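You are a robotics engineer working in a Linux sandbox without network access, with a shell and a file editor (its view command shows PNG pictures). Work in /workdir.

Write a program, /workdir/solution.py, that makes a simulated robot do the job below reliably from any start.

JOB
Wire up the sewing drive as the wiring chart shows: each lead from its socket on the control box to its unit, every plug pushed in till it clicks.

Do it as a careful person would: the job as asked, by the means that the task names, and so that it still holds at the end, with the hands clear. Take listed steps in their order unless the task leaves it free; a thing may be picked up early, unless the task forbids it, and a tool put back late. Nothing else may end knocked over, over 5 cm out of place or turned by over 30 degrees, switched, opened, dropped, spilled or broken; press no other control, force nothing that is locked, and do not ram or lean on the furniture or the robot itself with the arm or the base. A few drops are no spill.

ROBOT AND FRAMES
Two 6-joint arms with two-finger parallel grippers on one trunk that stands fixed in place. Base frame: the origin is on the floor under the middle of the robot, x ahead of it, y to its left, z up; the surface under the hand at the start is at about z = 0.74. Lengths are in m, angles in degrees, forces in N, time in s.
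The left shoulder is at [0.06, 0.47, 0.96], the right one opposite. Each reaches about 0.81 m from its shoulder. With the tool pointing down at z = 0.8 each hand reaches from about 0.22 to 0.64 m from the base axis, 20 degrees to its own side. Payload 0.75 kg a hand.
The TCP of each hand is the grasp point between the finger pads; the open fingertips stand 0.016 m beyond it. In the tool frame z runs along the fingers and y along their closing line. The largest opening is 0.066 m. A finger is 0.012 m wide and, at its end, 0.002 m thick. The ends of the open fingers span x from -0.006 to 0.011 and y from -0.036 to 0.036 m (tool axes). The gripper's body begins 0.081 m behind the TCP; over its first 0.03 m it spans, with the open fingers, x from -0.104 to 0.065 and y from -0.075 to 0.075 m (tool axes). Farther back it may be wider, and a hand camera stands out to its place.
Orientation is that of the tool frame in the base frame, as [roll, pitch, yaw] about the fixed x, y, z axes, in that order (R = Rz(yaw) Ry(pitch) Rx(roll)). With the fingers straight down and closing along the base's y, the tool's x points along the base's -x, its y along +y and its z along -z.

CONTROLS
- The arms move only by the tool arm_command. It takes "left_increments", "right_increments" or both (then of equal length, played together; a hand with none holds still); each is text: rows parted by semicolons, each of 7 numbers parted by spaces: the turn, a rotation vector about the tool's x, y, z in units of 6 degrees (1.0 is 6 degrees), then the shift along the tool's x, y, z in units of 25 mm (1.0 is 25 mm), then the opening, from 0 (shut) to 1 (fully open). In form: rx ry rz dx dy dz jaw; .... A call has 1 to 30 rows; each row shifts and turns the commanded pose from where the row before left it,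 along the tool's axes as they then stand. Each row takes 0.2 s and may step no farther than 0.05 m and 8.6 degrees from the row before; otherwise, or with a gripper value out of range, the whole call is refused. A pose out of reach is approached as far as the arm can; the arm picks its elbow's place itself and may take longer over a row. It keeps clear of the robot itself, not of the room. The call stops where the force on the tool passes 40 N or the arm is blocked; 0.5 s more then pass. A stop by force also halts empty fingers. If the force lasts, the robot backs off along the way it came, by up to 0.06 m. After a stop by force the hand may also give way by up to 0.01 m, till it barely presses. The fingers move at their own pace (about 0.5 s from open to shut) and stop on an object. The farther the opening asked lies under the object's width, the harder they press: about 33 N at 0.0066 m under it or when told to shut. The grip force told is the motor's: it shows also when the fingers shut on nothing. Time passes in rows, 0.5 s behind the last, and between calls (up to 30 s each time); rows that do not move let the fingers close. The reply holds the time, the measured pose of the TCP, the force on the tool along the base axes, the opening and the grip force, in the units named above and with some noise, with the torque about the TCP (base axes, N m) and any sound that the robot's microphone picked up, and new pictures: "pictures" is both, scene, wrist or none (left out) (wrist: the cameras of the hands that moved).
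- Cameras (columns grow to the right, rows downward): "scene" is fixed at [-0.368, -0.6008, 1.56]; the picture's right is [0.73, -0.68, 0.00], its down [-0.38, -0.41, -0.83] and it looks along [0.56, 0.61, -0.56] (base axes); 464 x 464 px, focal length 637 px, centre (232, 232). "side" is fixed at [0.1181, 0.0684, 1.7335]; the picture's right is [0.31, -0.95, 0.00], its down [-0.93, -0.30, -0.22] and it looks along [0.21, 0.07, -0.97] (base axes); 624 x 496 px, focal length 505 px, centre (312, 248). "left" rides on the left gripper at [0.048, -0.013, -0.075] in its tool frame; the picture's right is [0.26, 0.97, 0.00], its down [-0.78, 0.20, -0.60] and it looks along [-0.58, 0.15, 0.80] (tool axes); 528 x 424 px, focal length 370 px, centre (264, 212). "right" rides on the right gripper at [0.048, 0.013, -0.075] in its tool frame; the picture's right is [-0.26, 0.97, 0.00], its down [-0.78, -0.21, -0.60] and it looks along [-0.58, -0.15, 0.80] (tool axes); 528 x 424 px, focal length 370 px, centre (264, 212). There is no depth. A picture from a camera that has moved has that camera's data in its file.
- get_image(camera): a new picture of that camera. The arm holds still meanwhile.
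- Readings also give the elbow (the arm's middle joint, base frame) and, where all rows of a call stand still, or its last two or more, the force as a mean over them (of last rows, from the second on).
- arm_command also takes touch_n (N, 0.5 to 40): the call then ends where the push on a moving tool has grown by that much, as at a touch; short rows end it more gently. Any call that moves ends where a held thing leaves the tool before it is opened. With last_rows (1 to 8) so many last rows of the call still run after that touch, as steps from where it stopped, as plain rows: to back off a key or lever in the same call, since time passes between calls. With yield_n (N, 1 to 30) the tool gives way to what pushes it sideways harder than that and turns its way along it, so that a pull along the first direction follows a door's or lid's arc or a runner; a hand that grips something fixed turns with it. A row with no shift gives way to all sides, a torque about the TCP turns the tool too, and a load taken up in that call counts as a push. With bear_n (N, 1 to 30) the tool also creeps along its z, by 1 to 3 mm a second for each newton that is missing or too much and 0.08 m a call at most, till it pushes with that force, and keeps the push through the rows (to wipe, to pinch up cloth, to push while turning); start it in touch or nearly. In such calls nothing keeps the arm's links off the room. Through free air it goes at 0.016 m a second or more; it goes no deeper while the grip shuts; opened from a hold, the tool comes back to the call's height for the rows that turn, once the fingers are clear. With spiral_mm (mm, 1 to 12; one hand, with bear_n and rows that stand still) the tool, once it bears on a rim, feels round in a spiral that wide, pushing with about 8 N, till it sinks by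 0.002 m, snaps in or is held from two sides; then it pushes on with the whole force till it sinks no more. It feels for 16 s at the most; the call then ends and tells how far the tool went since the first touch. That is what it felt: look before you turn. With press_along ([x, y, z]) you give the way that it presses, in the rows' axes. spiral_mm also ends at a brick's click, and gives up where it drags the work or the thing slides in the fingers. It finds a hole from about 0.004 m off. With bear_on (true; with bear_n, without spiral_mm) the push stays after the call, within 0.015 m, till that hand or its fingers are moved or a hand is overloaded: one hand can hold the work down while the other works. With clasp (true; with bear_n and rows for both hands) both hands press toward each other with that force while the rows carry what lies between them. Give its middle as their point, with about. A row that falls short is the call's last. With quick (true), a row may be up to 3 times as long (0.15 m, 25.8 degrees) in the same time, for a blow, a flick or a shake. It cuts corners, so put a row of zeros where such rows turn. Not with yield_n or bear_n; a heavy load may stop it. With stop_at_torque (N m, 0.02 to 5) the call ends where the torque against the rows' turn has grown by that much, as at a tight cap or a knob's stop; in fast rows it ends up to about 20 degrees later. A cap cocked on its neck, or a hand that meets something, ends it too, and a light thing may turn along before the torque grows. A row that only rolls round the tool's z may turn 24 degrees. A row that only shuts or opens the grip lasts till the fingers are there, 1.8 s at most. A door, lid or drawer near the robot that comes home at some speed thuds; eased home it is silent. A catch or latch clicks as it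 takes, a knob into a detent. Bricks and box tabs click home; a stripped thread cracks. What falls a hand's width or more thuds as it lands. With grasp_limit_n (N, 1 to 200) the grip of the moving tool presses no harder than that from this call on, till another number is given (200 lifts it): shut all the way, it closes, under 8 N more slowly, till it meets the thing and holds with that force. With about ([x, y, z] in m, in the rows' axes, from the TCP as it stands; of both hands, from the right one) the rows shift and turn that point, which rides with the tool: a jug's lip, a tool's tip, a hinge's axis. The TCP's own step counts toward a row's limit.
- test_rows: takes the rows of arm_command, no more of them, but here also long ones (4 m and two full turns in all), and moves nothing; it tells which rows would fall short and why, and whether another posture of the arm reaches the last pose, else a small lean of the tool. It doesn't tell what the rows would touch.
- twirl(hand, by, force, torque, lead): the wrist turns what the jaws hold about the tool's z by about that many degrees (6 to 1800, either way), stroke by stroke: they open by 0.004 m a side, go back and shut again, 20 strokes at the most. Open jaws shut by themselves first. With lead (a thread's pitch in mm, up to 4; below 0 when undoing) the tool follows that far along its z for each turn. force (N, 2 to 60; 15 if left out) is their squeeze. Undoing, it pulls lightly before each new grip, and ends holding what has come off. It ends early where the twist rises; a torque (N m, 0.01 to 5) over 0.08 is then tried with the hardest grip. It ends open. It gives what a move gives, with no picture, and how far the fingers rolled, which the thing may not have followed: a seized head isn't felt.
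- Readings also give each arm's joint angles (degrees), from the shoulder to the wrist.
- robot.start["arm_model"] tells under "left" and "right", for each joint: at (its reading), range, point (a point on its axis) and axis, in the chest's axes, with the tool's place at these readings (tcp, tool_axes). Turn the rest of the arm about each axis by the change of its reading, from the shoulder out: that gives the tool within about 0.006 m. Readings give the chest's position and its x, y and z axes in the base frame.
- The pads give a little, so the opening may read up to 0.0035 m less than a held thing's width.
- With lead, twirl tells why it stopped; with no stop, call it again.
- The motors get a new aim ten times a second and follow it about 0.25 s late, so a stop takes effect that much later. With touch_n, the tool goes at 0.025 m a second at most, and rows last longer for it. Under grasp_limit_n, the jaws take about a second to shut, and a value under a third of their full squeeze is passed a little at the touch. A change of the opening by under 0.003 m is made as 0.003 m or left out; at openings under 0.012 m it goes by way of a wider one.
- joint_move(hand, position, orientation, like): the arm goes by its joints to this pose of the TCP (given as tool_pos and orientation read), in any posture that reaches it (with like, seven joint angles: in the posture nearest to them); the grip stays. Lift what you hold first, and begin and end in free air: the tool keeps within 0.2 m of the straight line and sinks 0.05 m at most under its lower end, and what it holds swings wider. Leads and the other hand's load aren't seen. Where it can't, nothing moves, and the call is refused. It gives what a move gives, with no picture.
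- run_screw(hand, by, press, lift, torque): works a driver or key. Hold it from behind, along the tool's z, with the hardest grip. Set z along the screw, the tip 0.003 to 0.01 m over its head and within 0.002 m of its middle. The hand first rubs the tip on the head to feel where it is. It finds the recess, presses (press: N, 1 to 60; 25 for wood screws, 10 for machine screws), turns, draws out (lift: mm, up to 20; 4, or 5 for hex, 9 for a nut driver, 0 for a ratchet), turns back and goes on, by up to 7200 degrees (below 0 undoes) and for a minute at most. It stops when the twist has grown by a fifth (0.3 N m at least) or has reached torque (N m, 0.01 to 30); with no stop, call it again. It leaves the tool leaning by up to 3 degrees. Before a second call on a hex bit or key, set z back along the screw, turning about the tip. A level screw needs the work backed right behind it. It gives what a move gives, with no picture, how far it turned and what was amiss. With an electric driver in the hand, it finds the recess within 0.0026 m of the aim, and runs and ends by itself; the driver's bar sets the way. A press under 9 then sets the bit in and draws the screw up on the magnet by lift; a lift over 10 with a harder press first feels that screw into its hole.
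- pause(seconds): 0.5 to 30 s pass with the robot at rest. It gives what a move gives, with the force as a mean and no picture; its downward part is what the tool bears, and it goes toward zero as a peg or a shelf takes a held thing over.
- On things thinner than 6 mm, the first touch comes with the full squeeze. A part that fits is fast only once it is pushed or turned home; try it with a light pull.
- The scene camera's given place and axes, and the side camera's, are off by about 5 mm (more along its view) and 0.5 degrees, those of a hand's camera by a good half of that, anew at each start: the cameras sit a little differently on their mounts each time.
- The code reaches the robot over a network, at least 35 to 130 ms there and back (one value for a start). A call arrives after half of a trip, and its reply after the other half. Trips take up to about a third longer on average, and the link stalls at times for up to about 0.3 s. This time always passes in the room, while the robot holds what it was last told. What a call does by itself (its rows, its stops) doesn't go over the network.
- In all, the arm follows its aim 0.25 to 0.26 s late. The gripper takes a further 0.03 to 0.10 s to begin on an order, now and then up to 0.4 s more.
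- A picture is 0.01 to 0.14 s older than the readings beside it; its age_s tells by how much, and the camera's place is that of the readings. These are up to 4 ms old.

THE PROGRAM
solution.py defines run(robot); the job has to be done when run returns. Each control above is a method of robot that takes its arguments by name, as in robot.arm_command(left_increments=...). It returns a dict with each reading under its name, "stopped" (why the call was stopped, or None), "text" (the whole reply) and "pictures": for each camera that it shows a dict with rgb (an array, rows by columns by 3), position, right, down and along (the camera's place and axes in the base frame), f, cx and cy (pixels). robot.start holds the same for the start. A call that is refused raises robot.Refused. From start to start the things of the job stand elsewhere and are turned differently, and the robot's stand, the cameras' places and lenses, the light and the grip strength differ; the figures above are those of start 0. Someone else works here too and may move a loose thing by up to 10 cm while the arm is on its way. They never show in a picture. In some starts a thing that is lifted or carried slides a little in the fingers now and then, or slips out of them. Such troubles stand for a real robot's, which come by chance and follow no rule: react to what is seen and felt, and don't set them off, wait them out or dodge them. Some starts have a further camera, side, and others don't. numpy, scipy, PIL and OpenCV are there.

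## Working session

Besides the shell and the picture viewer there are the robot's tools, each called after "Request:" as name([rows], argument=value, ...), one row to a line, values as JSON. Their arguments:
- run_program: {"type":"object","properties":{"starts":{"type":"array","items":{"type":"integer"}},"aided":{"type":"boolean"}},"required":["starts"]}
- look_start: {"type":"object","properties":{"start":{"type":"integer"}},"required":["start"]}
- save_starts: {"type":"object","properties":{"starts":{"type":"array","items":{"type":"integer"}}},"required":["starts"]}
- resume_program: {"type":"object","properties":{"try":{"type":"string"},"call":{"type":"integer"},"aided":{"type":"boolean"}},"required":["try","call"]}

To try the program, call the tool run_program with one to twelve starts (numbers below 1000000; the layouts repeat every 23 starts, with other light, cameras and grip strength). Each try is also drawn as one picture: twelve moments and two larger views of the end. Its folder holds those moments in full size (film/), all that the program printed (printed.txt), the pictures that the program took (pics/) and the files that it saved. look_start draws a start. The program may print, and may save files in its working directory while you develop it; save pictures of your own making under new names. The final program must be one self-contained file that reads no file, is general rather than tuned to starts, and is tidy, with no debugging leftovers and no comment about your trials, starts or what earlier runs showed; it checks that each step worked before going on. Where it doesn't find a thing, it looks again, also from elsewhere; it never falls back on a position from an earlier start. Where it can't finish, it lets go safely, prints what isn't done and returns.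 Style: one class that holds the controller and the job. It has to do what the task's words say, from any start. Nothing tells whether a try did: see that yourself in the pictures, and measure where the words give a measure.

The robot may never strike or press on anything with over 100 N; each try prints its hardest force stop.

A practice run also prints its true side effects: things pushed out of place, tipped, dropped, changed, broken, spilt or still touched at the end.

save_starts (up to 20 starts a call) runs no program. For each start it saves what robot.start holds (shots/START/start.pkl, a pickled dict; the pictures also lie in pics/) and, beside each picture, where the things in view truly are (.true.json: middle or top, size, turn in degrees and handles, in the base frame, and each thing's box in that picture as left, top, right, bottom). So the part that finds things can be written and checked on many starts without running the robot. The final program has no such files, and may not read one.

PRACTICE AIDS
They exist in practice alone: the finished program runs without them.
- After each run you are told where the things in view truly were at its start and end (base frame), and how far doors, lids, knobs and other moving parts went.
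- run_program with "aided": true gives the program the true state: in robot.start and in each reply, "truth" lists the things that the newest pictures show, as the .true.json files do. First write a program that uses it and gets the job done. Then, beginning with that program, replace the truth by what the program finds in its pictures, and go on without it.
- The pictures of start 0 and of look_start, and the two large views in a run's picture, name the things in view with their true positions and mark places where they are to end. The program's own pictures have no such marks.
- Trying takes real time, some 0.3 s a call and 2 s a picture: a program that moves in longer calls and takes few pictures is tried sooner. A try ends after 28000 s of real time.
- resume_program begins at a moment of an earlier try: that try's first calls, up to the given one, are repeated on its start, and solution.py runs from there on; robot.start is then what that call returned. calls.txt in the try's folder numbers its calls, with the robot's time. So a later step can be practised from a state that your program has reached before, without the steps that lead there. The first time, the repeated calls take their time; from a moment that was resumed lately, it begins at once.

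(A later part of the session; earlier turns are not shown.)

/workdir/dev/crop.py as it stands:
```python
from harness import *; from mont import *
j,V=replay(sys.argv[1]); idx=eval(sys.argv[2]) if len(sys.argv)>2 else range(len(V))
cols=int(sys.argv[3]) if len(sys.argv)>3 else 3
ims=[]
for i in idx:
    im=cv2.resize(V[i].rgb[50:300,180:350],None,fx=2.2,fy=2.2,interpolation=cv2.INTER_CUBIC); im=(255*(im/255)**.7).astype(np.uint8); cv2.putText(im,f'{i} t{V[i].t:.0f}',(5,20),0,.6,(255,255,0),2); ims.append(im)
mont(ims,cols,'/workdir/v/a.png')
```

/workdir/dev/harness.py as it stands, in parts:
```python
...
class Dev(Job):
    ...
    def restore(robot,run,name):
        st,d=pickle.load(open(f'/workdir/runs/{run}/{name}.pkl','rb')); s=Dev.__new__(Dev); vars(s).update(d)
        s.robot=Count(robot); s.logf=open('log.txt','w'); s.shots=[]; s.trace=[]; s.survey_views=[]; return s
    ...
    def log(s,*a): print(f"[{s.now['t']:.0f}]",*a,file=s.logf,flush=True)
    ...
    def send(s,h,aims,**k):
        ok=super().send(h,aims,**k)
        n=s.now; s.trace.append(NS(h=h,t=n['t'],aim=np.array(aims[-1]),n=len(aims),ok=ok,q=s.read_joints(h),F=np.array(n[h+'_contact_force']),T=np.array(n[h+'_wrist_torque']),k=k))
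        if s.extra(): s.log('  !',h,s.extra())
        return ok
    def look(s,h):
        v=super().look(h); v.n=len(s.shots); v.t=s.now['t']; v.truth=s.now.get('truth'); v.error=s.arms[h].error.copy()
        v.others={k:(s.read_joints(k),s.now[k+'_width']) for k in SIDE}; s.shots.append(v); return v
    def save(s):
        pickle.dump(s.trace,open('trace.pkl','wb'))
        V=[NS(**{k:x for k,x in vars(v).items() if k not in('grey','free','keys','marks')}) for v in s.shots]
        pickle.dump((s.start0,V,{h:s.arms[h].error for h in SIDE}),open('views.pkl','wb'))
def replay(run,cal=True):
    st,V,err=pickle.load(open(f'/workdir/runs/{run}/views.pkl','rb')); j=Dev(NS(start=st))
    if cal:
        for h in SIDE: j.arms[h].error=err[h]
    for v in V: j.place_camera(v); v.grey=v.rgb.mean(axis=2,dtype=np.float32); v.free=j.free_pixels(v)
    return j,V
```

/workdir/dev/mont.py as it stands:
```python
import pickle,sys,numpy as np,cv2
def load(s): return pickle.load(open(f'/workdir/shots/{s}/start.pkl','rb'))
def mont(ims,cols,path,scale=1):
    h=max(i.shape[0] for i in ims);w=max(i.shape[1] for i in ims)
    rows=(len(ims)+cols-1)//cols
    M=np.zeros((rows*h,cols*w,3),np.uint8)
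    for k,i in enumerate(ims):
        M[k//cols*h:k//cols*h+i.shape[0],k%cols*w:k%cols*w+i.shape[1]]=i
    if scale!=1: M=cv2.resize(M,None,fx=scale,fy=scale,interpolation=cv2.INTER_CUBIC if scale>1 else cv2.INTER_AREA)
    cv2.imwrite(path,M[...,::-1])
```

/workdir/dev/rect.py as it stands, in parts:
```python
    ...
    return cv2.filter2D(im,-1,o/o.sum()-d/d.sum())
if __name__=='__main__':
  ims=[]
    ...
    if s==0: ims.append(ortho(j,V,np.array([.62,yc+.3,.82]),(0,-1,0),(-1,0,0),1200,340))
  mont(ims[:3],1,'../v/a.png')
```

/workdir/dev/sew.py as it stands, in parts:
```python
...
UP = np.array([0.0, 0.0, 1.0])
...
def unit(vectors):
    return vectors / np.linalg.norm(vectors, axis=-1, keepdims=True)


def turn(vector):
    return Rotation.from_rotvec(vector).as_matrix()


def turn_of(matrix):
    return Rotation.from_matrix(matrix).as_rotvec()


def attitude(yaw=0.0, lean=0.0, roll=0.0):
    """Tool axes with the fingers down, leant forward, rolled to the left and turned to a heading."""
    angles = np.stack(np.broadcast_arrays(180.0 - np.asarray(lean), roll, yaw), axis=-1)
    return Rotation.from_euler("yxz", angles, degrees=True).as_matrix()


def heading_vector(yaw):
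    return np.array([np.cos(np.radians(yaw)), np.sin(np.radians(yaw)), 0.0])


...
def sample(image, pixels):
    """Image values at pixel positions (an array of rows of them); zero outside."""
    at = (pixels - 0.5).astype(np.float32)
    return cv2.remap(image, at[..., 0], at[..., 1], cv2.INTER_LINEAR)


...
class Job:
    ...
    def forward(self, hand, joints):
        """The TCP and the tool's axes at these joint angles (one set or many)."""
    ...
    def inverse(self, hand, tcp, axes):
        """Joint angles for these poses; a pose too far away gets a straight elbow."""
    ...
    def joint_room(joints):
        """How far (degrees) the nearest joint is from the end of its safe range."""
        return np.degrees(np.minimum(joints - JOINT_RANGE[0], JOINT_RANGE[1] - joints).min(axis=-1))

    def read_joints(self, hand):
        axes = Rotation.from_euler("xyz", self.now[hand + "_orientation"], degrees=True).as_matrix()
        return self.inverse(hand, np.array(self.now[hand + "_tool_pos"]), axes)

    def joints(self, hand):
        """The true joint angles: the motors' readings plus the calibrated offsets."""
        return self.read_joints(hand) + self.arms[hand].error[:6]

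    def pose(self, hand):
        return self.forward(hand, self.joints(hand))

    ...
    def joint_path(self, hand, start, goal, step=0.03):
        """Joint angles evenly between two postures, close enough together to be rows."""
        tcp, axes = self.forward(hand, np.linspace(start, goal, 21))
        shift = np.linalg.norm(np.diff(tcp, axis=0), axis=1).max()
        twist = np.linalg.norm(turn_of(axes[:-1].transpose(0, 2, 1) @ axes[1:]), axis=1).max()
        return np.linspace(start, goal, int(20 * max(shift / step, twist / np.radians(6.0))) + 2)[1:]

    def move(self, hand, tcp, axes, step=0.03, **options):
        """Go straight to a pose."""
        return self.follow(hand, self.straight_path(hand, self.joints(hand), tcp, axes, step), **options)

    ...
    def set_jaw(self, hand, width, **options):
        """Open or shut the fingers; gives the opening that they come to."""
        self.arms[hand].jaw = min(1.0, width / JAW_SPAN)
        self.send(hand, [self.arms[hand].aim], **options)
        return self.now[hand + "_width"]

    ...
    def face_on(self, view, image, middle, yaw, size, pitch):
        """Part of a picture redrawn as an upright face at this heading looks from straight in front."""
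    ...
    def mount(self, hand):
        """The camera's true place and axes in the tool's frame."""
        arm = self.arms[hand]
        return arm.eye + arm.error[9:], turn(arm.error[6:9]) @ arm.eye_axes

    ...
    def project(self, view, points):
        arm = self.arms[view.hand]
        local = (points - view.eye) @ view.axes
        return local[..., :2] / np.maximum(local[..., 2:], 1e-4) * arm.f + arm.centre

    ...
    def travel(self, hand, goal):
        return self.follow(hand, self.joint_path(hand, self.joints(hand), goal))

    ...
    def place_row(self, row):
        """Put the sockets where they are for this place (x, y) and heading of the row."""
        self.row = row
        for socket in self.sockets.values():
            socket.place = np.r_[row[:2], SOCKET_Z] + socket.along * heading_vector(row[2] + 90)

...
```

View /workdir/v/a.png

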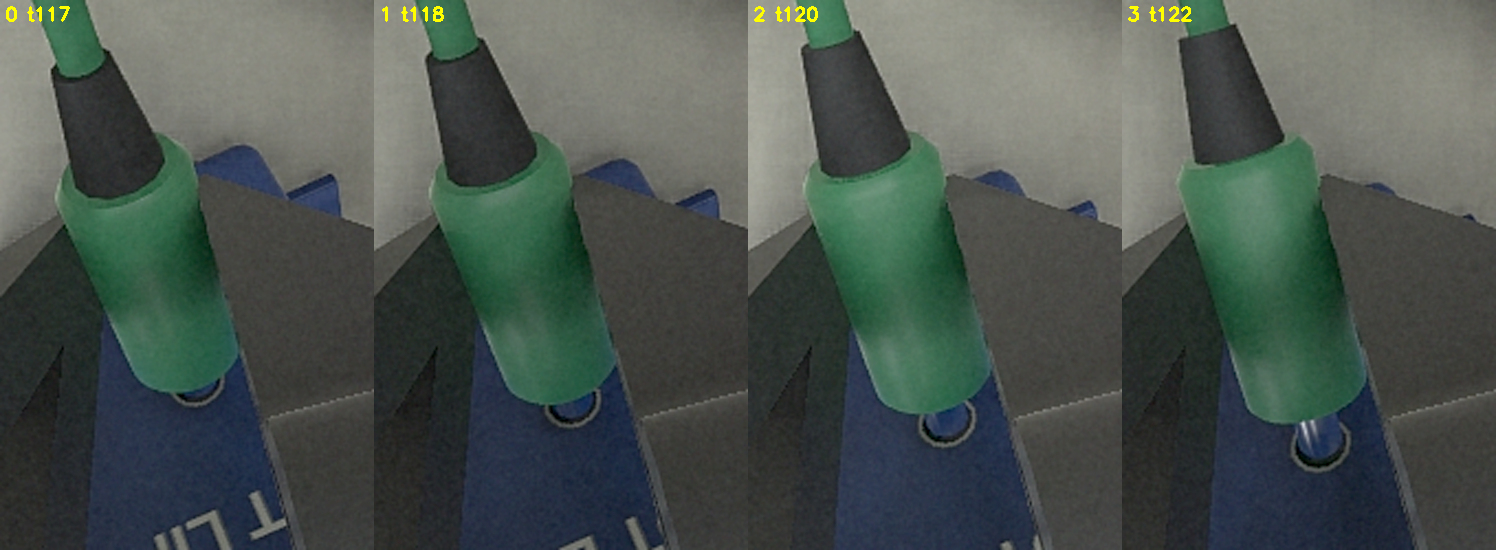

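```bash
cd /workdir && cat > solution.py <<'E'
import sys,os
sys.path.insert(0,'/workdir/dev')
from harness import *
def run(robot):
    j=Dev.restore(robot,'009_start0','cal'); h='left'
    try:
        c=np.array([.375,.224,.747])
        for yaw,lean in((107,-25),(107,0),(-73,10),(17,-25),(50,-10)):
            A=attitude(yaw,lean,0); eye,ax=j.mount(h)
            tcp=c-A@eye-A@ax[:,2]*.125+heading_vector(yaw)*.015
            q=j.inverse(h,tcp,A); j.log(j.joint_room(q),tcp)
            if j.joint_room(q)<0: continue
            j.travel(h,j.inverse(h,tcp+[0,0,.06],A)); j.move(h,tcp,A); j.look(h); j.move(h,tcp+[0,0,.06],A)
        s=j.sockets['A']; A=attitude(0,35,0)
        for dy in (0,):
            tcp=s.place+[-.022,0,.008]
            j.travel(h,j.inverse(h,tcp+[-.06,0,.06],A)); j.move(h,tcp,A); j.look(h)
    finally: j.save()
E
```

```text
(no output)
```

Request:
resume_program(try="009_start0", call=57, aided=true)

```text
start 0: the program ran to its end; ended at 122 s after 24 calls; force stops 0; side effects: none; picture: runs/012_start0/film.png
truly, at the start (base frame, m): red lead middle [0.286, 0.145, 0.743]; red plug middle [0.375, 0.224, 0.747], turned -73.0 degrees; red plug middle [0.404, 0.128, 0.747], turned -73.0 degrees; yellow lead middle [0.297, 0.316, 0.743]; yellow plug middle [0.38, 0.402, 0.747], turned -69.0 degrees; yellow plug middle [0.416, 0.309, 0.747], turned -69.0 degrees; green lead middle [0.281, -0.197, 0.743]; green plug middle [0.344, -0.095, 0.747], turned -57.0 degrees; green plug middle [0.399, -0.179, 0.747], turned -57.0 degrees; purple lead middle [0.341, -0.034, 0.743]; purple plug middle [0.403, 0.063, 0.747], turned -53.0 degrees; purple plug middle [0.463, -0.016, 0.747], turned -53.0 degrees; wiring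 chart middle [0.674, 0.103, 0.873], turned -88.0 degrees; keeper nut middle [0.404, 0.477, 0.749], turned -90.0 degrees; guide roller middle [0.254, 0.487, 0.747], turned -90.0 degrees; keeper plate middle [0.325, 0.513, 0.744], turned -90.0 degrees
truly, at the end (base frame, m): red lead middle [0.286, 0.145, 0.743]; red plug middle [0.375, 0.224, 0.747], turned -73.0 degrees; red plug middle [0.404, 0.128, 0.747], turned -73.0 degrees; yellow lead middle [0.297, 0.316, 0.743]; yellow plug middle [0.38, 0.402, 0.747], turned -69.0 degrees; yellow plug middle [0.416, 0.309, 0.747], turned -69.0 degrees; green lead middle [0.281, -0.197, 0.743]; green plug middle [0.344, -0.095, 0.747], turned -57.0 degrees; green plug middle [0.399, -0.179, 0.747], turned -57.0 degrees; purple lead middle [0.341, -0.034, 0.743]; purple plug middle [0.403, 0.063, 0.747], turned -53.0 degrees; purple plug middle [0.463, -0.016, 0.747], turned -53.0 degrees; wiring chart middle [0.674, 0.103, 0.873], turned -88.0 degrees; keeper nut middle [0.404, 0.477, 0.749], turned -90.0 degrees; arm handle middle [0.469, 0.533, 0.771], turned -90.0 degrees; keeper nut middle [0.404, 0.533, 0.749], turned -90.0 degrees
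```

```bash
cd /workdir/dev && cat ../runs/012_start0/log.txt; cat > t.py <<'E'
from harness import *
from mont import *
j,V=replay('012_start0'); j.place_row(np.array([0.5006,0.1048,0.6501]))
ims=[]
c=np.array([.375,.224,.747]);d=heading_vector(17);w=heading_vector(107)
for v in V[:-1]:
    n=unit(np.cross(d,c-v.eye))
    g=c+(np.arange(700)[None,:,None]-350)*1e-4*d+(np.arange(280)[:,None,None]-140)*1e-4*n
    im=sample(v.rgb,j.project(v,g)); im=(255*(im/255)**.7).astype(np.uint8)
    for k in range(0,700,50): im[:12,k]=0; im[-12:,k]=0
    for k in range(0,280,50): im[k,:12]=0
    ims.append(im)
im=j.face_on(V[-1],V[-1].rgb,j.sockets['A'].place,0,(.014,.014),.00005)[:280,:280]
for k in range(0,280,20): im[:12,k]=0
ims.append(im)
mont(ims,2,'../v/a.png')
E
python3 t.py
```

```text
[87] 6.860898313965314 [0.3809 0.231  0.7822]
[94] 23.177259227012712 [0.385  0.2177 0.7746]
[98] 13.139597328702225 [0.3637 0.2345 0.7701]
[107] 28.41877193029968 [0.382  0.2181 0.7822]
[113] 30.050126816849037 [0.3785 0.2161 0.7784]
```

View /workdir/v/a.png

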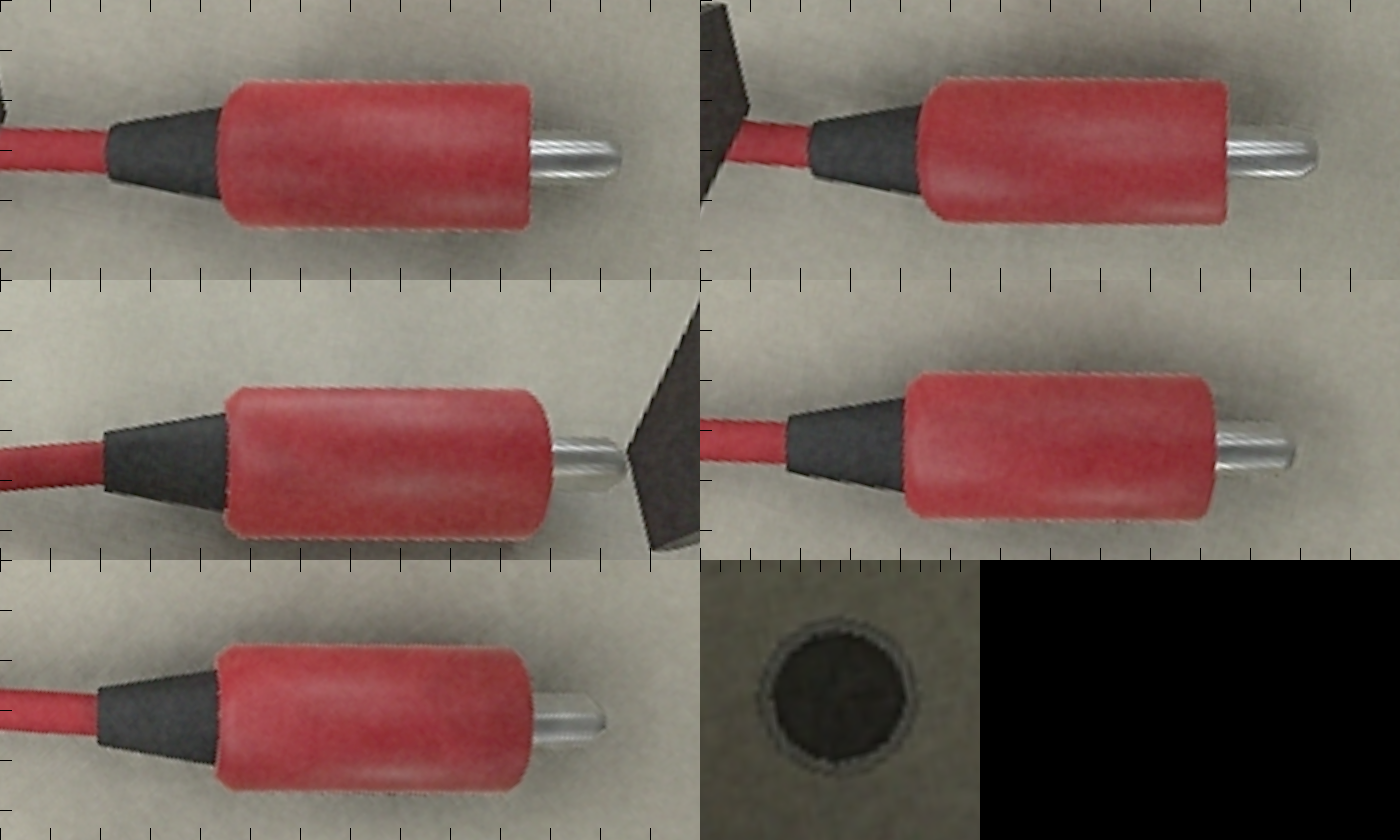

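```bash
cd /workdir/dev && cat > stiff.py <<'E'
from harness import *
def jac(j,h,q):
    t,a=j.forward(h,q+np.vstack([np.zeros(6),1e-5*np.eye(6)]))
    return np.vstack([(t[1:]-t[0]).T,turn_of(a[1:]@a[0].T).T])/1e-5
if __name__=='__main__':
  for run in sys.argv[1:]:
    j,V=replay(run); T=pickle.load(open(f'../runs/{run}/trace.pkl','rb'))
    T=[t for t in T if t.ok]
    D=np.array([t.aim-t.q for t in T]); tau=np.array([-jac(j,t.h,t.q).T@np.r_[t.F,t.T] for t in T])
    for k in range(6):
        A=np.c_[D[:,k],np.ones(len(D))]; c=np.linalg.lstsq(A,tau[:,k],rcond=None)[0]
        print(k,'K %.1f Nm/rad off %.2f res %.2f'%(*c,(A@c-tau[:,k]).std()),'range',np.degrees([D[:,k].min(),D[:,k].max()]).round(2))
    print(np.c_[np.degrees(D),tau].round(2))
E
python3 stiff.py 011_start0 012_start0
```

```text
0 K 64.0 Nm/rad off 0.29 res 0.31 range [-2.43  0.03]
1 K 74.7 Nm/rad off -1.67 res 1.16 range [-1.19  0.86]
2 K 224.6 Nm/rad off -0.19 res 0.70 range [-2.3   0.67]
3 K 23.8 Nm/rad off -0.32 res 0.23 range [-0.71  0.47]
4 K 171.2 Nm/rad off -0.87 res 0.80 range [-1.43 -0.1 ]
5 K 5.7 Nm/rad off -0.04 res 0.05 range [-1.    0.48]
[[ 0.03 -1.19  0.67 -0.59 -0.33  0.48 -0.26 -1.21  1.74  0.12  1.2   0.06]
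 [-0.47  0.48 -0.65  0.2  -0.12 -0.42 -0.21 -0.32 -2.62 -0.2  -1.41 -0.02]
 [-0.49  0.59 -0.76  0.24 -0.1  -0.38 -0.26 -0.9  -2.88 -0.23 -1.47 -0.03]
 [-0.49  0.58 -0.68  0.36 -0.18 -0.56  0.49 -0.45 -2.8  -0.07 -1.59 -0.04]
 [-0.5   0.4  -0.49  0.26 -0.24 -0.51 -0.24 -0.93 -3.08 -0.25 -1.61 -0.04]
 [-0.52  0.54 -0.78  0.37 -0.1  -0.64 -0.13 -0.43 -2.55 -0.18 -1.42 -0.04]
 [-0.58  0.6  -0.81  0.47 -0.2  -0.68 -0.33 -0.5  -2.83 -0.23 -1.6  -0.05]
 [-0.6   0.73 -0.93 -0.36 -0.4  -0.42 -0.8   1.   -2.66 -0.31 -1.9  -0.11]
 [-0.69  0.86 -1.22 -0.64 -0.34 -0.15 -0.52 -0.23 -4.57 -0.37 -2.75 -0.12]
 [-0.94  0.75 -1.29 -0.55 -0.51 -0.25 -0.45  0.29 -4.88 -0.34 -3.11 -0.11]
 [-1.15  0.67 -1.42 -0.55 -0.72 -0.36 -0.95 -0.21 -5.43 -0.48 -3.33 -0.14]
 [-1.35  0.63 -1.6  -0.59 -0.87 -0.51 -1.49 -0.3  -5.77 -0.59 -3.54 -0.12]
 [-1.55  0.44 -1.53 -0.69 -1.08 -0.52 -1.44 -1.57 -7.05 -0.65 -4.11 -0.15]
 [-1.75  0.57 -1.98 -0.57 -0.92 -0.67 -1.4  -1.92 -7.36 -0.68 -4.24 -0.16]
 [-1.92  0.28 -1.83 -0.63 -1.18 -0.6  -1.62 -2.21 -7.9  -0.71 -4.54 -0.13]
 [-2.11  0.12 -1.8  -0.52 -1.36 -0.84 -1.88 -3.45 -8.76 -0.78 -4.82 -0.1 ]
 [-2.23  0.09 -1.96 -0.71 -1.43 -0.7  -2.75 -3.48 -8.56 -0.96 -4.7  -0.13]
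 [-2.43  0.17 -2.3  -0.52 -1.33 -1.   -2.5  -3.66 -8.99 -0.92 -4.92 -0.12]]
0 K 7.3 Nm/rad off -0.09 res 0.30 range [-0.38  0.55]
1 K 75.7 Nm/rad off 0.40 res 0.69 range [-1.37  0.56]
2 K 156.9 Nm/rad off -0.81 res 0.71 range [-0.3   0.91]
3 K -12.9 Nm/rad off -0.06 res 0.16 range [-0.87  0.33]
4 K -70.0 Nm/rad off -0.10 res 0.67 range [-0.57  0.32]
5 K 3.4 Nm/rad off -0.02 res 0.04 range [-0.57  0.9 ]
[[-0.09  0.42 -0.13 -0.25 -0.02 -0.35  0.21  0.33 -0.48 -0.12 -0.39 -0.09]
 [ 0.55  0.34  0.88 -0.87 -0.39  0.9   0.06  1.39  1.21  0.22  0.04  0.03]
 [ 0.51 -0.99 -0.05 -0.12  0.17  0.6   0.04 -1.82 -1.34 -0.25 -0.11 -0.05]
 [-0.19  0.09 -0.12  0.33  0.19 -0.3   0.14 -0.64 -2.38 -0.04 -1.25 -0.05]
 [-0.38  0.19  0.91  0.32 -0.57 -0.57 -0.12  1.14  1.2   0.03  0.34 -0.01]
 [-0.31 -0.99 -0.21  0.    0.13 -0.27  0.02 -1.49 -0.9  -0.02  0.02 -0.03]
 [ 0.17 -1.04  0.75  0.04 -0.3   0.48 -0.65 -0.06  2.05  0.07  1.2   0.1 ]
 [-0.15  0.56  0.67 -0.28 -0.5   0.39 -0.21  1.3   1.06  0.    0.28 -0.01]
 [ 0.36 -0.89 -0.19 -0.01  0.13 -0.22  0.05 -1.58 -1.12 -0.14 -0.12 -0.05]
 [ 0.34  0.07  0.   -0.05 -0.01 -0.45  0.47 -0.3  -2.24 -0.39 -1.43 -0.07]
 [ 0.29  0.23  0.87  0.03 -0.45  0.26 -0.07  1.3   0.79  0.23 -0.1   0.06]
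 [-0.19 -1.37 -0.02  0.21  0.15 -0.11 -0.02 -1.53 -0.44 -0.2   0.5  -0.07]
 [-0.12 -1.15  0.75  0.19 -0.27 -0.24 -0.77 -0.2   1.97 -0.08  1.37 -0.05]
 [ 0.19  0.08  0.76  0.26 -0.09 -0.42 -0.25  1.41  0.99  0.07  0.1   0.02]
 [-0.15 -1.22 -0.17  0.25  0.32 -0.21 -0.24 -1.29 -0.95 -0.24 -0.04 -0.04]
 [-0.12 -1.02  0.51  0.1  -0.27 -0.17  0.33 -0.33  1.8  -0.28  0.97 -0.03]
 [ 0.21  0.02 -0.3  -0.5   0.06  0.5  -0.32  0.44 -1.67  0.2  -0.93 -0.  ]]
```

```bash
cd /workdir && cat > solution.py <<'E'
import sys,os
sys.path.insert(0,'/workdir/dev')
from harness import *
def run(robot):
    j=Dev.restore(robot,'009_start0','cal'); h='right'; arm=j.arms[h]; rng=np.random.default_rng(0)
    try:
        A=attitude(0,22,10); p=np.array([.44,-.10,.80])
        j.travel(h,j.inverse(h,p+[0,0,.05],A)); j.set_jaw(h,0); j.move(h,p,A); a0=arm.aim.copy(); j.trace.clear()
        for i in range(40):
            a=a0+np.radians(rng.uniform(-1,1,6)*[.6,.9,.8,.8,.6,.9]); j.send(h,[a]*5)
            if i==0: j.log(j.now['text'])
        p[2]=.7565; j.move(h,p,A,step=.005); q=j.read_joints(h); a0=arm.aim.copy()
        from stiff import jac
        J=jac(j,h,q); K=np.array([70,300,240,40,150,12.])
        for i in range(40):
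            F=np.array([rng.uniform(-9,9),rng.uniform(-7,7),-rng.uniform(15,25)]); r=A@[.005,0,.016]
            a=q+J.T@np.r_[F,np.cross(r,F)]/K
            j.send(h,list(np.linspace(arm.aim,a,4)[1:])+[a]*4)
    finally: j.save()
E
```

```text
(no output)
```

Request:
resume_program(try="009_start0", call=57)

```text
start 0: the program ran to its end; ended at 234 s after 84 calls; force stops 0; side effects: none; picture: runs/013_start0/film.png
truly, at the start (base frame, m): red lead middle [0.286, 0.145, 0.743]; red plug middle [0.375, 0.224, 0.747], turned -73.0 degrees; red plug middle [0.404, 0.128, 0.747], turned -73.0 degrees; yellow lead middle [0.297, 0.316, 0.743]; yellow plug middle [0.38, 0.402, 0.747], turned -69.0 degrees; yellow plug middle [0.416, 0.309, 0.747], turned -69.0 degrees; green lead middle [0.281, -0.197, 0.743]; green plug middle [0.344, -0.095, 0.747], turned -57.0 degrees; green plug middle [0.399, -0.179, 0.747], turned -57.0 degrees; purple lead middle [0.341, -0.034, 0.743]; purple plug middle [0.403, 0.063, 0.747], turned -53.0 degrees; purple plug middle [0.463, -0.016, 0.747], turned -53.0 degrees; wiring chart middle [0.674, 0.103, 0.873], turned -88.0 degrees; keeper nut middle [0.404, 0.477, 0.749], turned -90.0 degrees; guide roller middle [0.254, 0.487, 0.747], turned -90.0 degrees; keeper plate middle [0.325, 0.513, 0.744], turned -90.0 degrees
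truly, at the end (base frame, m): red lead middle [0.286, 0.145, 0.743]; red plug middle [0.375, 0.224, 0.747], turned -73.0 degrees; red plug middle [0.404, 0.128, 0.747], turned -73.0 degrees; yellow lead middle [0.297, 0.316, 0.743]; yellow plug middle [0.38, 0.402, 0.747], turned -69.0 degrees; yellow plug middle [0.416, 0.309, 0.747], turned -69.0 degrees; green lead middle [0.281, -0.197, 0.743]; green plug middle [0.344, -0.095, 0.747], turned -57.0 degrees; green plug middle [0.399, -0.179, 0.747], turned -57.0 degrees; purple lead middle [0.341, -0.034, 0.743]; purple plug middle [0.403, 0.063, 0.747], turned -53.0 degrees; purple plug middle [0.463, -0.016, 0.747], turned -53.0 degrees; guide roller middle [0.254, 0.487, 0.747], turned -90.0 degrees; keeper plate middle [0.325, 0.513, 0.744], turned -90.0 degrees; keeper nut middle [0.404, 0.477, 0.749], turned -90.0 degrees; guide roller middle [0.254, 0.545, 0.747], turned -90.0 degrees
```

```bash
cd /workdir/dev && tail -n +14 ../runs/013_start0/log.txt | head -30; cat > t.py <<'E'
from stiff import *
run='013_start0'
j,V=replay(run); T0=pickle.load(open(f'../runs/{run}/trace.pkl','rb'))
for T in (T0[:40],T0[42:]):
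    T=[t for t in T if t.ok]
    D=np.array([t.aim-t.q for t in T]); W=np.array([np.r_[t.F,t.T] for t in T]); tau=np.array([-jac(j,t.h,t.q).T@np.r_[t.F,t.T] for t in T])
    A=np.c_[D,np.ones(len(D))]; c=np.linalg.lstsq(A,tau,rcond=None)[0]
    print(len(T));print(c.T.round(1)); print('res',(A@c-tau).std(0).round(2),'tau sd',tau.std(0).round(2)); print('D range',np.degrees([D.min(0),D.max(0)]).round(2)); print('W sd',W.std(0),'mean',W.mean(0))
    print('q sd',np.degrees(np.std([t.q for t in T],0)))
E
python3 t.py
```

```text
right_mean force: [-3.17, -3.57, 0.91]
right_wrist_torque: [-0.1, 0.08, -0.06]
right_width: 0.0
right_finger_force: 26.1
right_joint angles: [47.2, 35.3, 0.0, 93.4, -20.0, 32.6, 64.8]
right_elbow: [0.2109, -0.3072, 1.17]
right joints allow a turn about the tool's z of: [110.0, -240.0]
chest position: [-0.0, 0.0, 0.9599]
chest axes: [[1.0, 0.0, 0.0], [0.0, 1.0, 0.0], [0.0, 0.0, 1.0]]
40
[[ 32.2  10.8  -9.8  -0.9 -27.   -7.7   0. ]
 [-17.1  75.   84.1  36.9  45.5   7.7   0.3]
 [-33.7 -38.4 188.7  51.2 136.8  19.2   0.7]
 [  6.5  -0.1  11.6  17.3   2.9  13.8   0.1]
 [-13.6 -38.7  93.2  18.9  72.4  10.5   0.3]
 [  2.6   0.   -0.8  12.6  -2.5  13.2   0.1]]
res [0.24 0.28 0.41 0.06 0.21 0.04] tau sd [0.29 0.98 1.37 0.12 0.72 0.06]
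D range [[-0.43 -0.92 -0.79 -0.97 -0.51 -0.45]
 [ 0.38  0.73  0.54  0.02  0.3   0.99]]
W sd [2.9559 3.0053 2.1866 0.0685 0.0518 0.0639] mean [ 0.3325  0.3275 -0.4125 -0.015   0.012  -0.0003]
q sd [0.1997 0.2373 0.2492 0.4874 0.3058 0.5725]
39
[[ 89.4  -3.9  -6.6 -26.1  10.4 -33.1   0.3]
 [-29.  210.6  24.1  82.2  -6.8  -6.2   0.6]
 [-20.7  12.9 122.5 102.4 104.9   8.2   1. ]
 [ 12.6  -0.1  12.2   9.    3.2   0.7   0.1]
 [-15.7 -31.6  69.1  35.2  54.5  10.9   0.3]
 [ -1.4  -0.6   2.3   5.7  -6.2   5.6   0. ]]
res [0.26 0.52 0.45 0.06 0.15 0.03] tau sd [2.72 1.91 2.06 0.54 0.8  0.04]
D range [[-3.53  1.31  0.37 -1.47 -0.21 -0.86]
 [ 3.47  2.96  2.34  1.15  1.5   0.63]]
W sd [5.6731 3.8971 2.9889 0.1151 0.1255 0.0528] mean [ 1.4513  0.9897 15.5923  0.0872  0.0182 -0.0031]
q sd [0.0655 0.0461 0.0882 0.3121 0.1235 0.3073]
```

```bash
cd /workdir/dev && cat > t.py <<'E'
from stiff import *
run='013_start0'
j,V=replay(run); T0=pickle.load(open(f'../runs/{run}/trace.pkl','rb'))
for T in (T0[:40],T0[42:]):
    T=[t for t in T if t.ok]
    D=np.array([t.aim-t.q for t in T]); W=np.array([np.r_[t.F,t.T] for t in T]); J=np.array([jac(j,t.h,t.q) for t in T])
    for L in (0,.02,.05,.1,.2,.5,1,3):
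        # weighted damped solve: prior torque ~ L * force
        S=np.diag([1,1,1,L,L,L]); M=np.array([S@np.linalg.inv(S@Jm@Jm.T@S+1e-3*np.eye(6))@S@Jm for Jm in J])
        A=np.concatenate([-M*D[:,None,:],np.tile(np.eye(6)[:,:3],(len(D),1,1))],2)[:,:3].reshape(-1,9)
        c=np.linalg.lstsq(A,W[:,:3].ravel(),rcond=None)[0]; print(L,c.round(1),(A@c-W[:,:3].ravel()).std().round(2))
    A=np.c_[D,np.ones(len(D))]; c=np.linalg.lstsq(A,W,rcond=None)[0]; print((c.T*np.pi/180).round(2),(A@c-W).std(0))
    print(J[0].round(3))
E
python3 t.py
```

```text
0 [ 3.0300e+01  1.2440e+02  1.8980e+02  8.4400e+01  1.6970e+02  7.8612e+11  1.1000e+00  6.0000e-01 -4.0000e-01] 1.09
0.02 [ 29.3 125.  175.2  74.2 197.4  40.4   1.1   0.6  -0.5] 1.07
0.05 [ 27.2 110.1 132.3 -29.9  59.8 -21.6   0.6   0.6  -0.3] 1.16
0.1 [  30.   101.5  111.2 -133.   -68.5    4.4    0.9    0.9    0.4] 1.1
0.2 [ 33.  101.  102.4 -81.5 -77.8  13.1   1.3   0.8   0.5] 1.06
0.5 [ 32.8 100.7  99.1 -64.8 -77.9  12.9   1.3   0.8   0.5] 1.05
1 [ 32.6 100.7  98.6 -62.4 -77.8  12.8   1.3   0.8   0.5] 1.04
3 [ 32.6 100.7  98.5 -61.7 -77.8  12.7   1.3   0.8   0.5] 1.04
[[-0.34 -3.43  6.11  1.71  4.29  0.81  0.02]
 [-2.01 -3.75  6.18  1.16  5.36  0.55  0.02]
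 [-0.27  4.12 -0.12  0.74 -0.76 -0.01  0.  ]
 [ 0.11  0.03  0.05 -0.12  0.03 -0.07 -0.  ]
 [-0.09 -0.02 -0.01  0.   -0.   -0.04  0.  ]
 [ 0.08  0.01  0.    0.19 -0.04  0.22  0.  ]] [0.9852 0.9313 0.632  0.0551 0.045  0.0362]
[[-0.36  -0.11  -0.252 -0.09  -0.082  0.   ]
 [ 0.383 -0.118 -0.273  0.052 -0.174 -0.   ]
 [ 0.    -0.524 -0.302 -0.029 -0.056  0.   ]
 [-0.    -0.734 -0.734  0.53  -0.835  0.367]
 [ 0.     0.679  0.679  0.573  0.48   0.124]
 [ 1.    -0.    -0.    -0.625 -0.269 -0.922]]
0 [ 7.0700e+01  2.5250e+02  2.0070e+02  2.9690e+02  1.7540e+02 -4.5012e+11  2.1000e+00  1.1000e+00 -1.4000e+00] 1.23
0.02 [ 69.8 249.1 224.6 199.9 146.3 146.7   1.7   0.9  -0.9] 1.29
0.05 [  96.1  205.5  226.8 -129.9   58.  -149.     0.2   -0.5    1.7] 1.39
0.1 [ 81.4 172.3 186.1 -76.2  21.5 -47.7   0.1  -0.7   3.2] 1.44
0.2 [ 73.7 159.3 166.3 -28.6  10.2 -28.7  -0.   -0.7   3.7] 1.48
0.5 [ 71.3 154.1 158.6 -15.4   6.9 -25.7  -0.2  -0.7   3.9] 1.49
1 [ 70.9 153.3 157.4 -13.5   6.4 -25.3  -0.2  -0.7   3.9] 1.5
3 [ 70.8 153.  157.  -13.    6.2 -25.2  -0.2  -0.7   3.9] 1.5
[[ 1.83 -4.62  4.61  2.34  5.01 -0.17  0.04]
 [-2.28 -4.22  4.48  3.24  4.62  1.09  0.03]
 [-0.93  9.45 -2.1   1.65 -2.74 -0.51  0.01]
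 [ 0.02  0.04  0.12 -0.18 -0.07  0.   -0.  ]
 [-0.09  0.06 -0.18  0.17  0.02 -0.02  0.  ]
 [-0.03  0.01  0.06  0.06 -0.14  0.1  -0.  ]] [0.8897 0.9084 1.0842 0.0907 0.0585 0.041 ]
[[-0.36  -0.139 -0.267 -0.079 -0.072  0.   ]
 [ 0.382 -0.15  -0.288  0.039 -0.179  0.   ]
 [ 0.    -0.524 -0.284 -0.026 -0.053  0.   ]
 [-0.    -0.734 -0.734  0.488 -0.86   0.364]
 [-0.     0.679  0.679  0.527  0.427  0.128]
 [ 1.    -0.    -0.    -0.696 -0.279 -0.923]]
```

```bash
cd /workdir && cat > dev/ex.py <<'E'
from harness import *
from stiff import jac
class Ex:
  def __init__(x,robot,run='010_start0',cp='front',h='right',sock='FOOT LIFT',col='green'):
    x.j=j=Dev.restore(robot,run,cp); x.h=h; x.arm=j.arms[h]; x.col=col
    x.s=j.sockets[sock]; x.B=j.B; x.tip=j.tip; x.R=turn(UP*np.radians(j.row[2])); x.d=x.R[:,0]
  def rd(x,tag):
    j,h=x.j,x.h; t,a=j.pose(h); n=j.now; e=(t+a@x.tip-x.s.place)@x.R*1e3
    T=sorted([(t['centre'],t['yaw'],t['tilt']) for t in n.get('truth',[]) if t['name']==x.col+' plug'],key=lambda t:np.linalg.norm(t[0]-x.s.place))[:1]
    j.log(tag,e.round(1),'F',n[h+'_contact_force'],'D',np.degrees(x.arm.aim-j.read_joints(h)).round(2),'rot',np.degrees(turn_of(a@x.B.T)).round(1),n[h+'_width'],T)
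    return e*1e-3
  def jq(x,p): return x.j.inverse(x.h,x.s.place+x.R@p-x.B@x.tip,x.B)
  def approach(x,off=(0,0),last=-.007):
    j,h=x.j,x.h; off=np.r_[0,off]
    j.move(h,x.s.place-x.d*.045-x.B@x.tip,x.B); x.rd('back')
    j.move(h,x.s.place-x.d*.025-x.B@x.tip,x.B,step=.005); e=x.rd('fw')
    for k in (-.019,-.014,-.010,last):
        j.send(h,[x.arm.aim+x.jq(off+[k,0,0])-x.jq(e)]); e=x.rd('%.3f'%k)
    return e
E
cat > solution.py <<'E'
import sys,os
sys.path.insert(0,'/workdir/dev')
from ex import *
def run(robot):
    x=Ex(robot); j=x.j; h=x.h
    try:
        x.approach((0,.001))
        j.send(h,[x.arm.aim]*5,bear_n=30,spiral_mm=3,press_along=list(x.B.T@x.d)); x.rd('spiral'); j.look(h)
    finally: j.save()
E
```

```text
(no output)
```

Request:
resume_program(try="010_start0", call=85, aided=true)

```text
start 0: the program ran to its end; ended at 122 s after 8 calls; force stops 1, the hardest at 40 N; side effects: sd green b is still touched; picture: runs/014_start0/film.png
truly, at the start (base frame, m): red lead middle [0.286, 0.145, 0.743]; red plug middle [0.375, 0.224, 0.747], turned -73.0 degrees; red plug middle [0.404, 0.128, 0.747], turned -73.0 degrees; yellow lead middle [0.297, 0.316, 0.743]; yellow plug middle [0.38, 0.402, 0.747], turned -69.0 degrees; yellow plug middle [0.416, 0.309, 0.747], turned -69.0 degrees; green lead middle [0.281, -0.197, 0.743]; green plug middle [0.344, -0.095, 0.747], turned -57.0 degrees; green plug middle [0.399, -0.179, 0.747], turned -57.0 degrees; purple lead middle [0.341, -0.034, 0.743]; purple plug middle [0.403, 0.063, 0.747], turned -53.0 degrees; purple plug middle [0.463, -0.016, 0.747], turned -53.0 degrees; wiring chart middle [0.674, 0.103, 0.873], turned -88.0 degrees; keeper nut middle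 [0.404, 0.477, 0.749], turned -90.0 degrees; guide roller middle [0.254, 0.487, 0.747], turned -90.0 degrees; keeper plate middle [0.325, 0.513, 0.744], turned -90.0 degrees
truly, at the end (base frame, m): red lead middle [0.286, 0.145, 0.743]; red plug middle [0.375, 0.224, 0.747], turned -73.0 degrees; red plug middle [0.404, 0.128, 0.747], turned -73.0 degrees; yellow lead middle [0.297, 0.316, 0.743]; yellow plug middle [0.38, 0.402, 0.747], turned -69.0 degrees; yellow plug middle [0.416, 0.309, 0.747], turned -69.0 degrees; green lead middle [0.355, -0.14, 0.749]; green plug middle [0.344, -0.095, 0.748], turned -57.0 degrees; green plug middle [0.478, -0.059, 0.779], turned -89.0 degrees; purple lead middle [0.341, -0.034, 0.743]; purple plug middle [0.403, 0.063, 0.747], turned -53.0 degrees; purple plug middle [0.463, -0.016, 0.747], turned -53.0 degrees; wiring chart middle [0.674, 0.103, 0.873], turned -88.0 degrees; guide roller middle [0.254, 0.487, 0.747], turned -90.0 degrees; keeper plate middle [0.325, 0.513, 0.744], turned -90.0 degrees; keeper nut middle [0.404, 0.477, 0.749], turned -90.0 degrees
```

```bash
cd /workdir/dev && tail -n 4 ../runs/014_start0/log.txt; python3 crop.py 014_start0
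```

```text
[113] -0.010 [-10.2   0.1   0.7] F [-7.5, -7.0, 1.2] D [-0.53  0.46 -0.58  0.36 -0.24 -0.72] rot [-0.4  0.1 -0.2] 0.0137 [([0.468, -0.059, 0.781], -90.0, 90)]
[114] -0.007 [-6.7 -0.2  1.1] F [-4.8, -4.4, 1.9] D [-0.32  0.58 -0.85 -0.41  0.25 -0.04] rot [ 0.   0.2 -0.1] 0.0137 [([0.472, -0.06, 0.781], -90.0, 90)]
[122]   ! right ['the right tool went since the first touch: [0.0037, 0.0007, -0.0018]', 'stopped in row 5 (right hand): the force on the tool passed its limit at 40 N (the readings are from after the stop); the commanded pose is now the measured one']
[122] spiral [ 0.4  1.4 -3.8] F [-1.7, -2.9, 2.4] D [0. 0. 0. 0. 0. 0.] rot [-2.6  4.   1.8] 0.0137 [([0.478, -0.059, 0.779], -89.0, 98)]
```

```bash
cd /workdir && cat > solution.py <<'E'
import sys,os
sys.path.insert(0,'/workdir/dev')
from ex import *
def run(robot):
    x=Ex(robot); j=x.j; h=x.h; K=np.array([70,250,210,40,120,15.])
    try:
        e=x.approach((0,.001))
        for k in (-.005,-.003):
            j.send(h,[x.arm.aim+x.jq(np.array([k,0,.001]))-x.jq(e)]); e=x.rd('%.3f'%k)
        J=jac(j,h,j.joints(h)); W=np.r_[x.d,np.cross(x.B@x.tip,x.d)]
        for i in range(14):
            dq=J.T@W*2.5/K+x.jq(np.array([e[0],0,.001]))-j.joints(h)
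            ok=j.send(h,[x.arm.aim+dq]); e=x.rd('push')
            if not ok: break
        j.look(h)
    finally: j.save()
E
```

```text
(no output)
```

Request:
resume_program(try="010_start0", call=85, aided=true)

```text
start 0: the program ran to its end; ended at 123 s after 19 calls; force stops 0; side effects: sd green b is still touched; picture: runs/015_start0/film.png
truly, at the start (base frame, m): red lead middle [0.286, 0.145, 0.743]; red plug middle [0.375, 0.224, 0.747], turned -73.0 degrees; red plug middle [0.404, 0.128, 0.747], turned -73.0 degrees; yellow lead middle [0.297, 0.316, 0.743]; yellow plug middle [0.38, 0.402, 0.747], turned -69.0 degrees; yellow plug middle [0.416, 0.309, 0.747], turned -69.0 degrees; green lead middle [0.281, -0.197, 0.743]; green plug middle [0.344, -0.095, 0.747], turned -57.0 degrees; green plug middle [0.399, -0.179, 0.747], turned -57.0 degrees; purple lead middle [0.341, -0.034, 0.743]; purple plug middle [0.403, 0.063, 0.747], turned -53.0 degrees; purple plug middle [0.463, -0.016, 0.747], turned -53.0 degrees; wiring chart middle [0.674, 0.103, 0.873], turned -88.0 degrees; keeper nut middle [0.404, 0.477, 0.749], turned -90.0 degrees; guide roller middle [0.254, 0.487, 0.747], turned -90.0 degrees; keeper plate middle [0.325, 0.513, 0.744], turned -90.0 degrees
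truly, at the end (base frame, m): red lead middle [0.286, 0.145, 0.743]; red plug middle [0.375, 0.224, 0.747], turned -73.0 degrees; red plug middle [0.404, 0.128, 0.747], turned -73.0 degrees; yellow lead middle [0.297, 0.316, 0.743]; yellow plug middle [0.38, 0.402, 0.747], turned -69.0 degrees; yellow plug middle [0.416, 0.309, 0.747], turned -69.0 degrees; green lead middle [0.358, -0.142, 0.752]; green plug middle [0.344, -0.095, 0.748], turned -56.0 degrees; green plug middle [0.483, -0.06, 0.782], turned -89.0 degrees; purple lead middle [0.341, -0.034, 0.743]; purple plug middle [0.403, 0.063, 0.747], turned -53.0 degrees; purple plug middle [0.463, -0.016, 0.747], turned -53.0 degrees; wiring chart middle [0.674, 0.103, 0.873], turned -88.0 degrees; guide roller middle [0.254, 0.487, 0.747], turned -90.0 degrees; keeper plate middle [0.325, 0.513, 0.744], turned -90.0 degrees; keeper nut middle [0.404, 0.477, 0.749], turned -90.0 degrees
```

```bash
cd /workdir/dev && tail -n +6 ../runs/015_start0/log.txt; python3 crop.py 015_start0
```

```text
[114] -0.007 [-6.7 -0.2  1.1] F [-4.8, -4.4, 1.9] D [-0.32  0.58 -0.85 -0.41  0.25 -0.04] rot [ 0.   0.2 -0.1] 0.0137 [([0.472, -0.06, 0.781], -90.0, 90)]
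[114] -0.005 [-5.4 -0.   1.5] F [-6.5, -6.0, 1.3] D [-0.32  0.74 -1.1  -0.49  0.49 -0.08] rot [ 0.2  0.2 -0.1] 0.0137 [([0.473, -0.059, 0.781], -90.0, 90)]
[115] -0.003 [-4.3  0.   1.5] F [-9.8, -8.6, 3.4] D [-0.44  0.89 -1.23 -0.44  0.3  -0.24] rot [ 0.1  0.3 -0.2] 0.0137 [([0.474, -0.06, 0.781], -90.0, 91)]
[116] push [-3.2 -0.3  1.2] F [-10.6, -6.8, 4.4] D [-1.25  0.7  -1.08 -0.43 -0.18 -0.06] rot [-0.4 -0.2  0.3] 0.0137 [([0.475, -0.06, 0.781], -89.0, 92)]
[117] push [-2.6 -0.1  1.5] F [-13.5, -8.9, 3.4] D [-2.07  0.61 -1.12 -0.62 -0.44 -0.01] rot [-0.1 -0.1  0.1] 0.0137 [([0.476, -0.06, 0.781], -90.0, 92)]
[118] push [-1.6  0.   1.4] F [-13.5, -5.8, 3.4] D [-2.87  0.5  -1.17 -0.79 -0.55 -0.25] rot [ 0.1 -0.1 -0.2] 0.0137 [([0.477, -0.06, 0.781], -90.0, 92)]
[118] push [-0.7  0.2  1.3] F [-19.4, -7.1, 4.7] D [-3.58  0.42 -1.28 -1.48 -0.52  0.29] rot [ 0.2 -0.   0.2] 0.0137 [([0.478, -0.06, 0.781], -90.0, 92)]
[119] push [-0.4  0.3  1.3] F [-22.5, -7.2, 3.1] D [-4.39  0.34 -1.39 -1.9  -0.62  0.41] rot [ 0.1 -0.   0. ] 0.0137 [([0.478, -0.06, 0.781], -90.0, 92)]
[120] push [-0.1  0.2  1.3] F [-19.4, -2.4, 3.7] D [-5.29  0.28 -1.61 -1.79 -0.58 -0.14] rot [ 0.1 -0.2 -0.2] 0.0137 [([0.478, -0.06, 0.781], -90.0, 92)]
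[121] push [0.1 0.4 1.3] F [-25.1, -5.0, 2.4] D [-6.19  0.23 -1.83 -1.76 -0.54 -0.05] rot [-0.1 -0.3  0.4] 0.0137 [([0.479, -0.06, 0.781], -89.0, 92)]
[121] push [0.3 0.4 1.3] F [-25.0, -2.5, 1.2] D [-7.07  0.13 -1.92 -1.88 -0.72  0.27] rot [-0.2 -0.2  0.4] 0.0137 [([0.479, -0.06, 0.781], -89.0, 92)]
[122]   ! right ['heard: snap']
[122] push [ 4.4 -0.1  2.6] F [-25.9, -2.7, -0.3] D [-7.65 -0.06 -1.75 -1.91 -0.53  0.32] rot [ 0.2 -0.5 -0. ] 0.0137 [([0.483, -0.06, 0.782], -89.0, 90)]
[123]   ! right ['stopped in row 1 (right hand): the arm was blocked; the commanded pose is now the measured one']
[123] push [ 4.3 -0.8  2.4] F [-3.7, -4.0, 0.8] D [0. 0. 0. 0. 0. 0.] rot [ 0.1 -0.3 -0.1] 0.0137 [([0.483, -0.06, 0.782], -89.0, 90)]
```

```bash
cd /workdir
cat > solution.py <<'E'
import sys,os
sys.path.insert(0,'/workdir/dev')
from ex import *
def run(robot):
    j=Dev.restore(robot,'009_start0','cal'); h='right'; arm=j.arms[h]; K=np.array([70,250,210,40,120,15.])
    def ramp(tag,A,r,W,step,F0=0,**k):
        q=j.read_joints(h); J=jac(j,h,q); W=np.r_[W,np.cross(A@r,W)]; a0=arm.aim.copy(); last=None
        for i in range(1,60):
            a=a0+J.T@W*(F0+step*i)/K
            ok=j.send(h,list(j.joint_path(h,arm.aim,a,.01)),**k)
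            if not ok: break
            t=j.forward(h,a)[0]-j.now[h+'_tool_pos']
            last=(F0+step*i,np.degrees(a-j.read_joints(h)).round(2),t.round(4),np.linalg.norm(t).round(4),j.now[h+'_contact_force'])
        j.log(tag,last)
    try:
        for n,roll,dy in(('FOOT LIFT',15,0),('D',25,0.02),('LAMP',0,0)):
            s=j.sockets[n]; A=attitude(0,40,roll); r=np.array([0,0,.016]); p=s.place+[0,dy,.012]-A@r
            j.travel(h,j.inverse(h,p+[-.06,0,.05],A)); j.set_jaw(h,0); j.move(h,p+[-.02,0,0],A); j.move(h,p+[.002,0,0],A,step=.004)
            ramp(n,A,r,np.array([1.,0,0]),.7,12)
            j.move(h,p+[-.06,0,.02],A)
    finally: j.save()
E
```

```text
(no output)
```

Request:
resume_program(try="009_start0", call=57)

```text
start 0: the program ran to its end; ended at 136 s after 45 calls; force stops 1, the hardest at 40 N; side effects: none; picture: runs/016_start0/film.png
truly, at the start (base frame, m): red lead middle [0.286, 0.145, 0.743]; red plug middle [0.375, 0.224, 0.747], turned -73.0 degrees; red plug middle [0.404, 0.128, 0.747], turned -73.0 degrees; yellow lead middle [0.297, 0.316, 0.743]; yellow plug middle [0.38, 0.402, 0.747], turned -69.0 degrees; yellow plug middle [0.416, 0.309, 0.747], turned -69.0 degrees; green lead middle [0.281, -0.197, 0.743]; green plug middle [0.344, -0.095, 0.747], turned -57.0 degrees; green plug middle [0.399, -0.179, 0.747], turned -57.0 degrees; purple lead middle [0.341, -0.034, 0.743]; purple plug middle [0.403, 0.063, 0.747], turned -53.0 degrees; purple plug middle [0.463, -0.016, 0.747], turned -53.0 degrees; wiring chart middle [0.674, 0.103, 0.873], turned -88.0 degrees; keeper nut middle [0.404, 0.477, 0.749], turned -90.0 degrees; guide roller middle [0.254, 0.487, 0.747], turned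 -90.0 degrees; keeper plate middle [0.325, 0.513, 0.744], turned -90.0 degrees
truly, at the end (base frame, m): red lead middle [0.286, 0.145, 0.743]; red plug middle [0.375, 0.224, 0.747], turned -73.0 degrees; red plug middle [0.404, 0.128, 0.747], turned -73.0 degrees; yellow lead middle [0.297, 0.316, 0.743]; yellow plug middle [0.38, 0.402, 0.747], turned -69.0 degrees; yellow plug middle [0.416, 0.309, 0.747], turned -69.0 degrees; green lead middle [0.281, -0.197, 0.743]; green plug middle [0.344, -0.095, 0.747], turned -57.0 degrees; green plug middle [0.399, -0.179, 0.747], turned -57.0 degrees; purple lead middle [0.341, -0.034, 0.743]; purple plug middle [0.403, 0.063, 0.747], turned -53.0 degrees; purple plug middle [0.463, -0.016, 0.747], turned -53.0 degrees; guide roller middle [0.254, 0.487, 0.747], turned -90.0 degrees; keeper plate middle [0.325, 0.513, 0.744], turned -90.0 degrees; keeper nut middle [0.404, 0.477, 0.749], turned -90.0 degrees; guide roller middle [0.254, 0.545, 0.747], turned -90.0 degrees
```

```bash
cd /workdir/dev && cat ../runs/016_start0/log.txt
```

```text
[106]   ! right ['stopped in row 1 (right hand): the arm was blocked (hand on something outside); the commanded pose is now the measured one']
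[106] FOOT LIFT (19.7, array([-7.44,  0.07, -1.93, -2.39, -0.26, -0.27]), array([ 0.0595, -0.0512,  0.0137]), np.float64(0.0797), [-34.7, -10.8, 9.0])
[118]   ! right ['stopped in row 1 (right hand): the arm was blocked (hand on something outside); the commanded pose is now the measured one']
[118] D (15.5, array([-7.28, -0.2 , -0.64, -2.08, -0.29,  0.32]), array([ 0.0676, -0.0564,  0.0096]), np.float64(0.0885), [-25.1, -6.4, 5.4])
[135]   ! right ['stopped in row 1 (right hand): the force on the tool passed its limit at 40 N (the readings are from after the stop); the commanded pose is now the measured one']
[135] LAMP (19.7, array([-5.74,  0.16, -1.9 , -3.53,  0.16,  0.19]), array([ 0.0432, -0.0378,  0.0132]), np.float64(0.0589), [-36.7, -8.6, 10.5])
```

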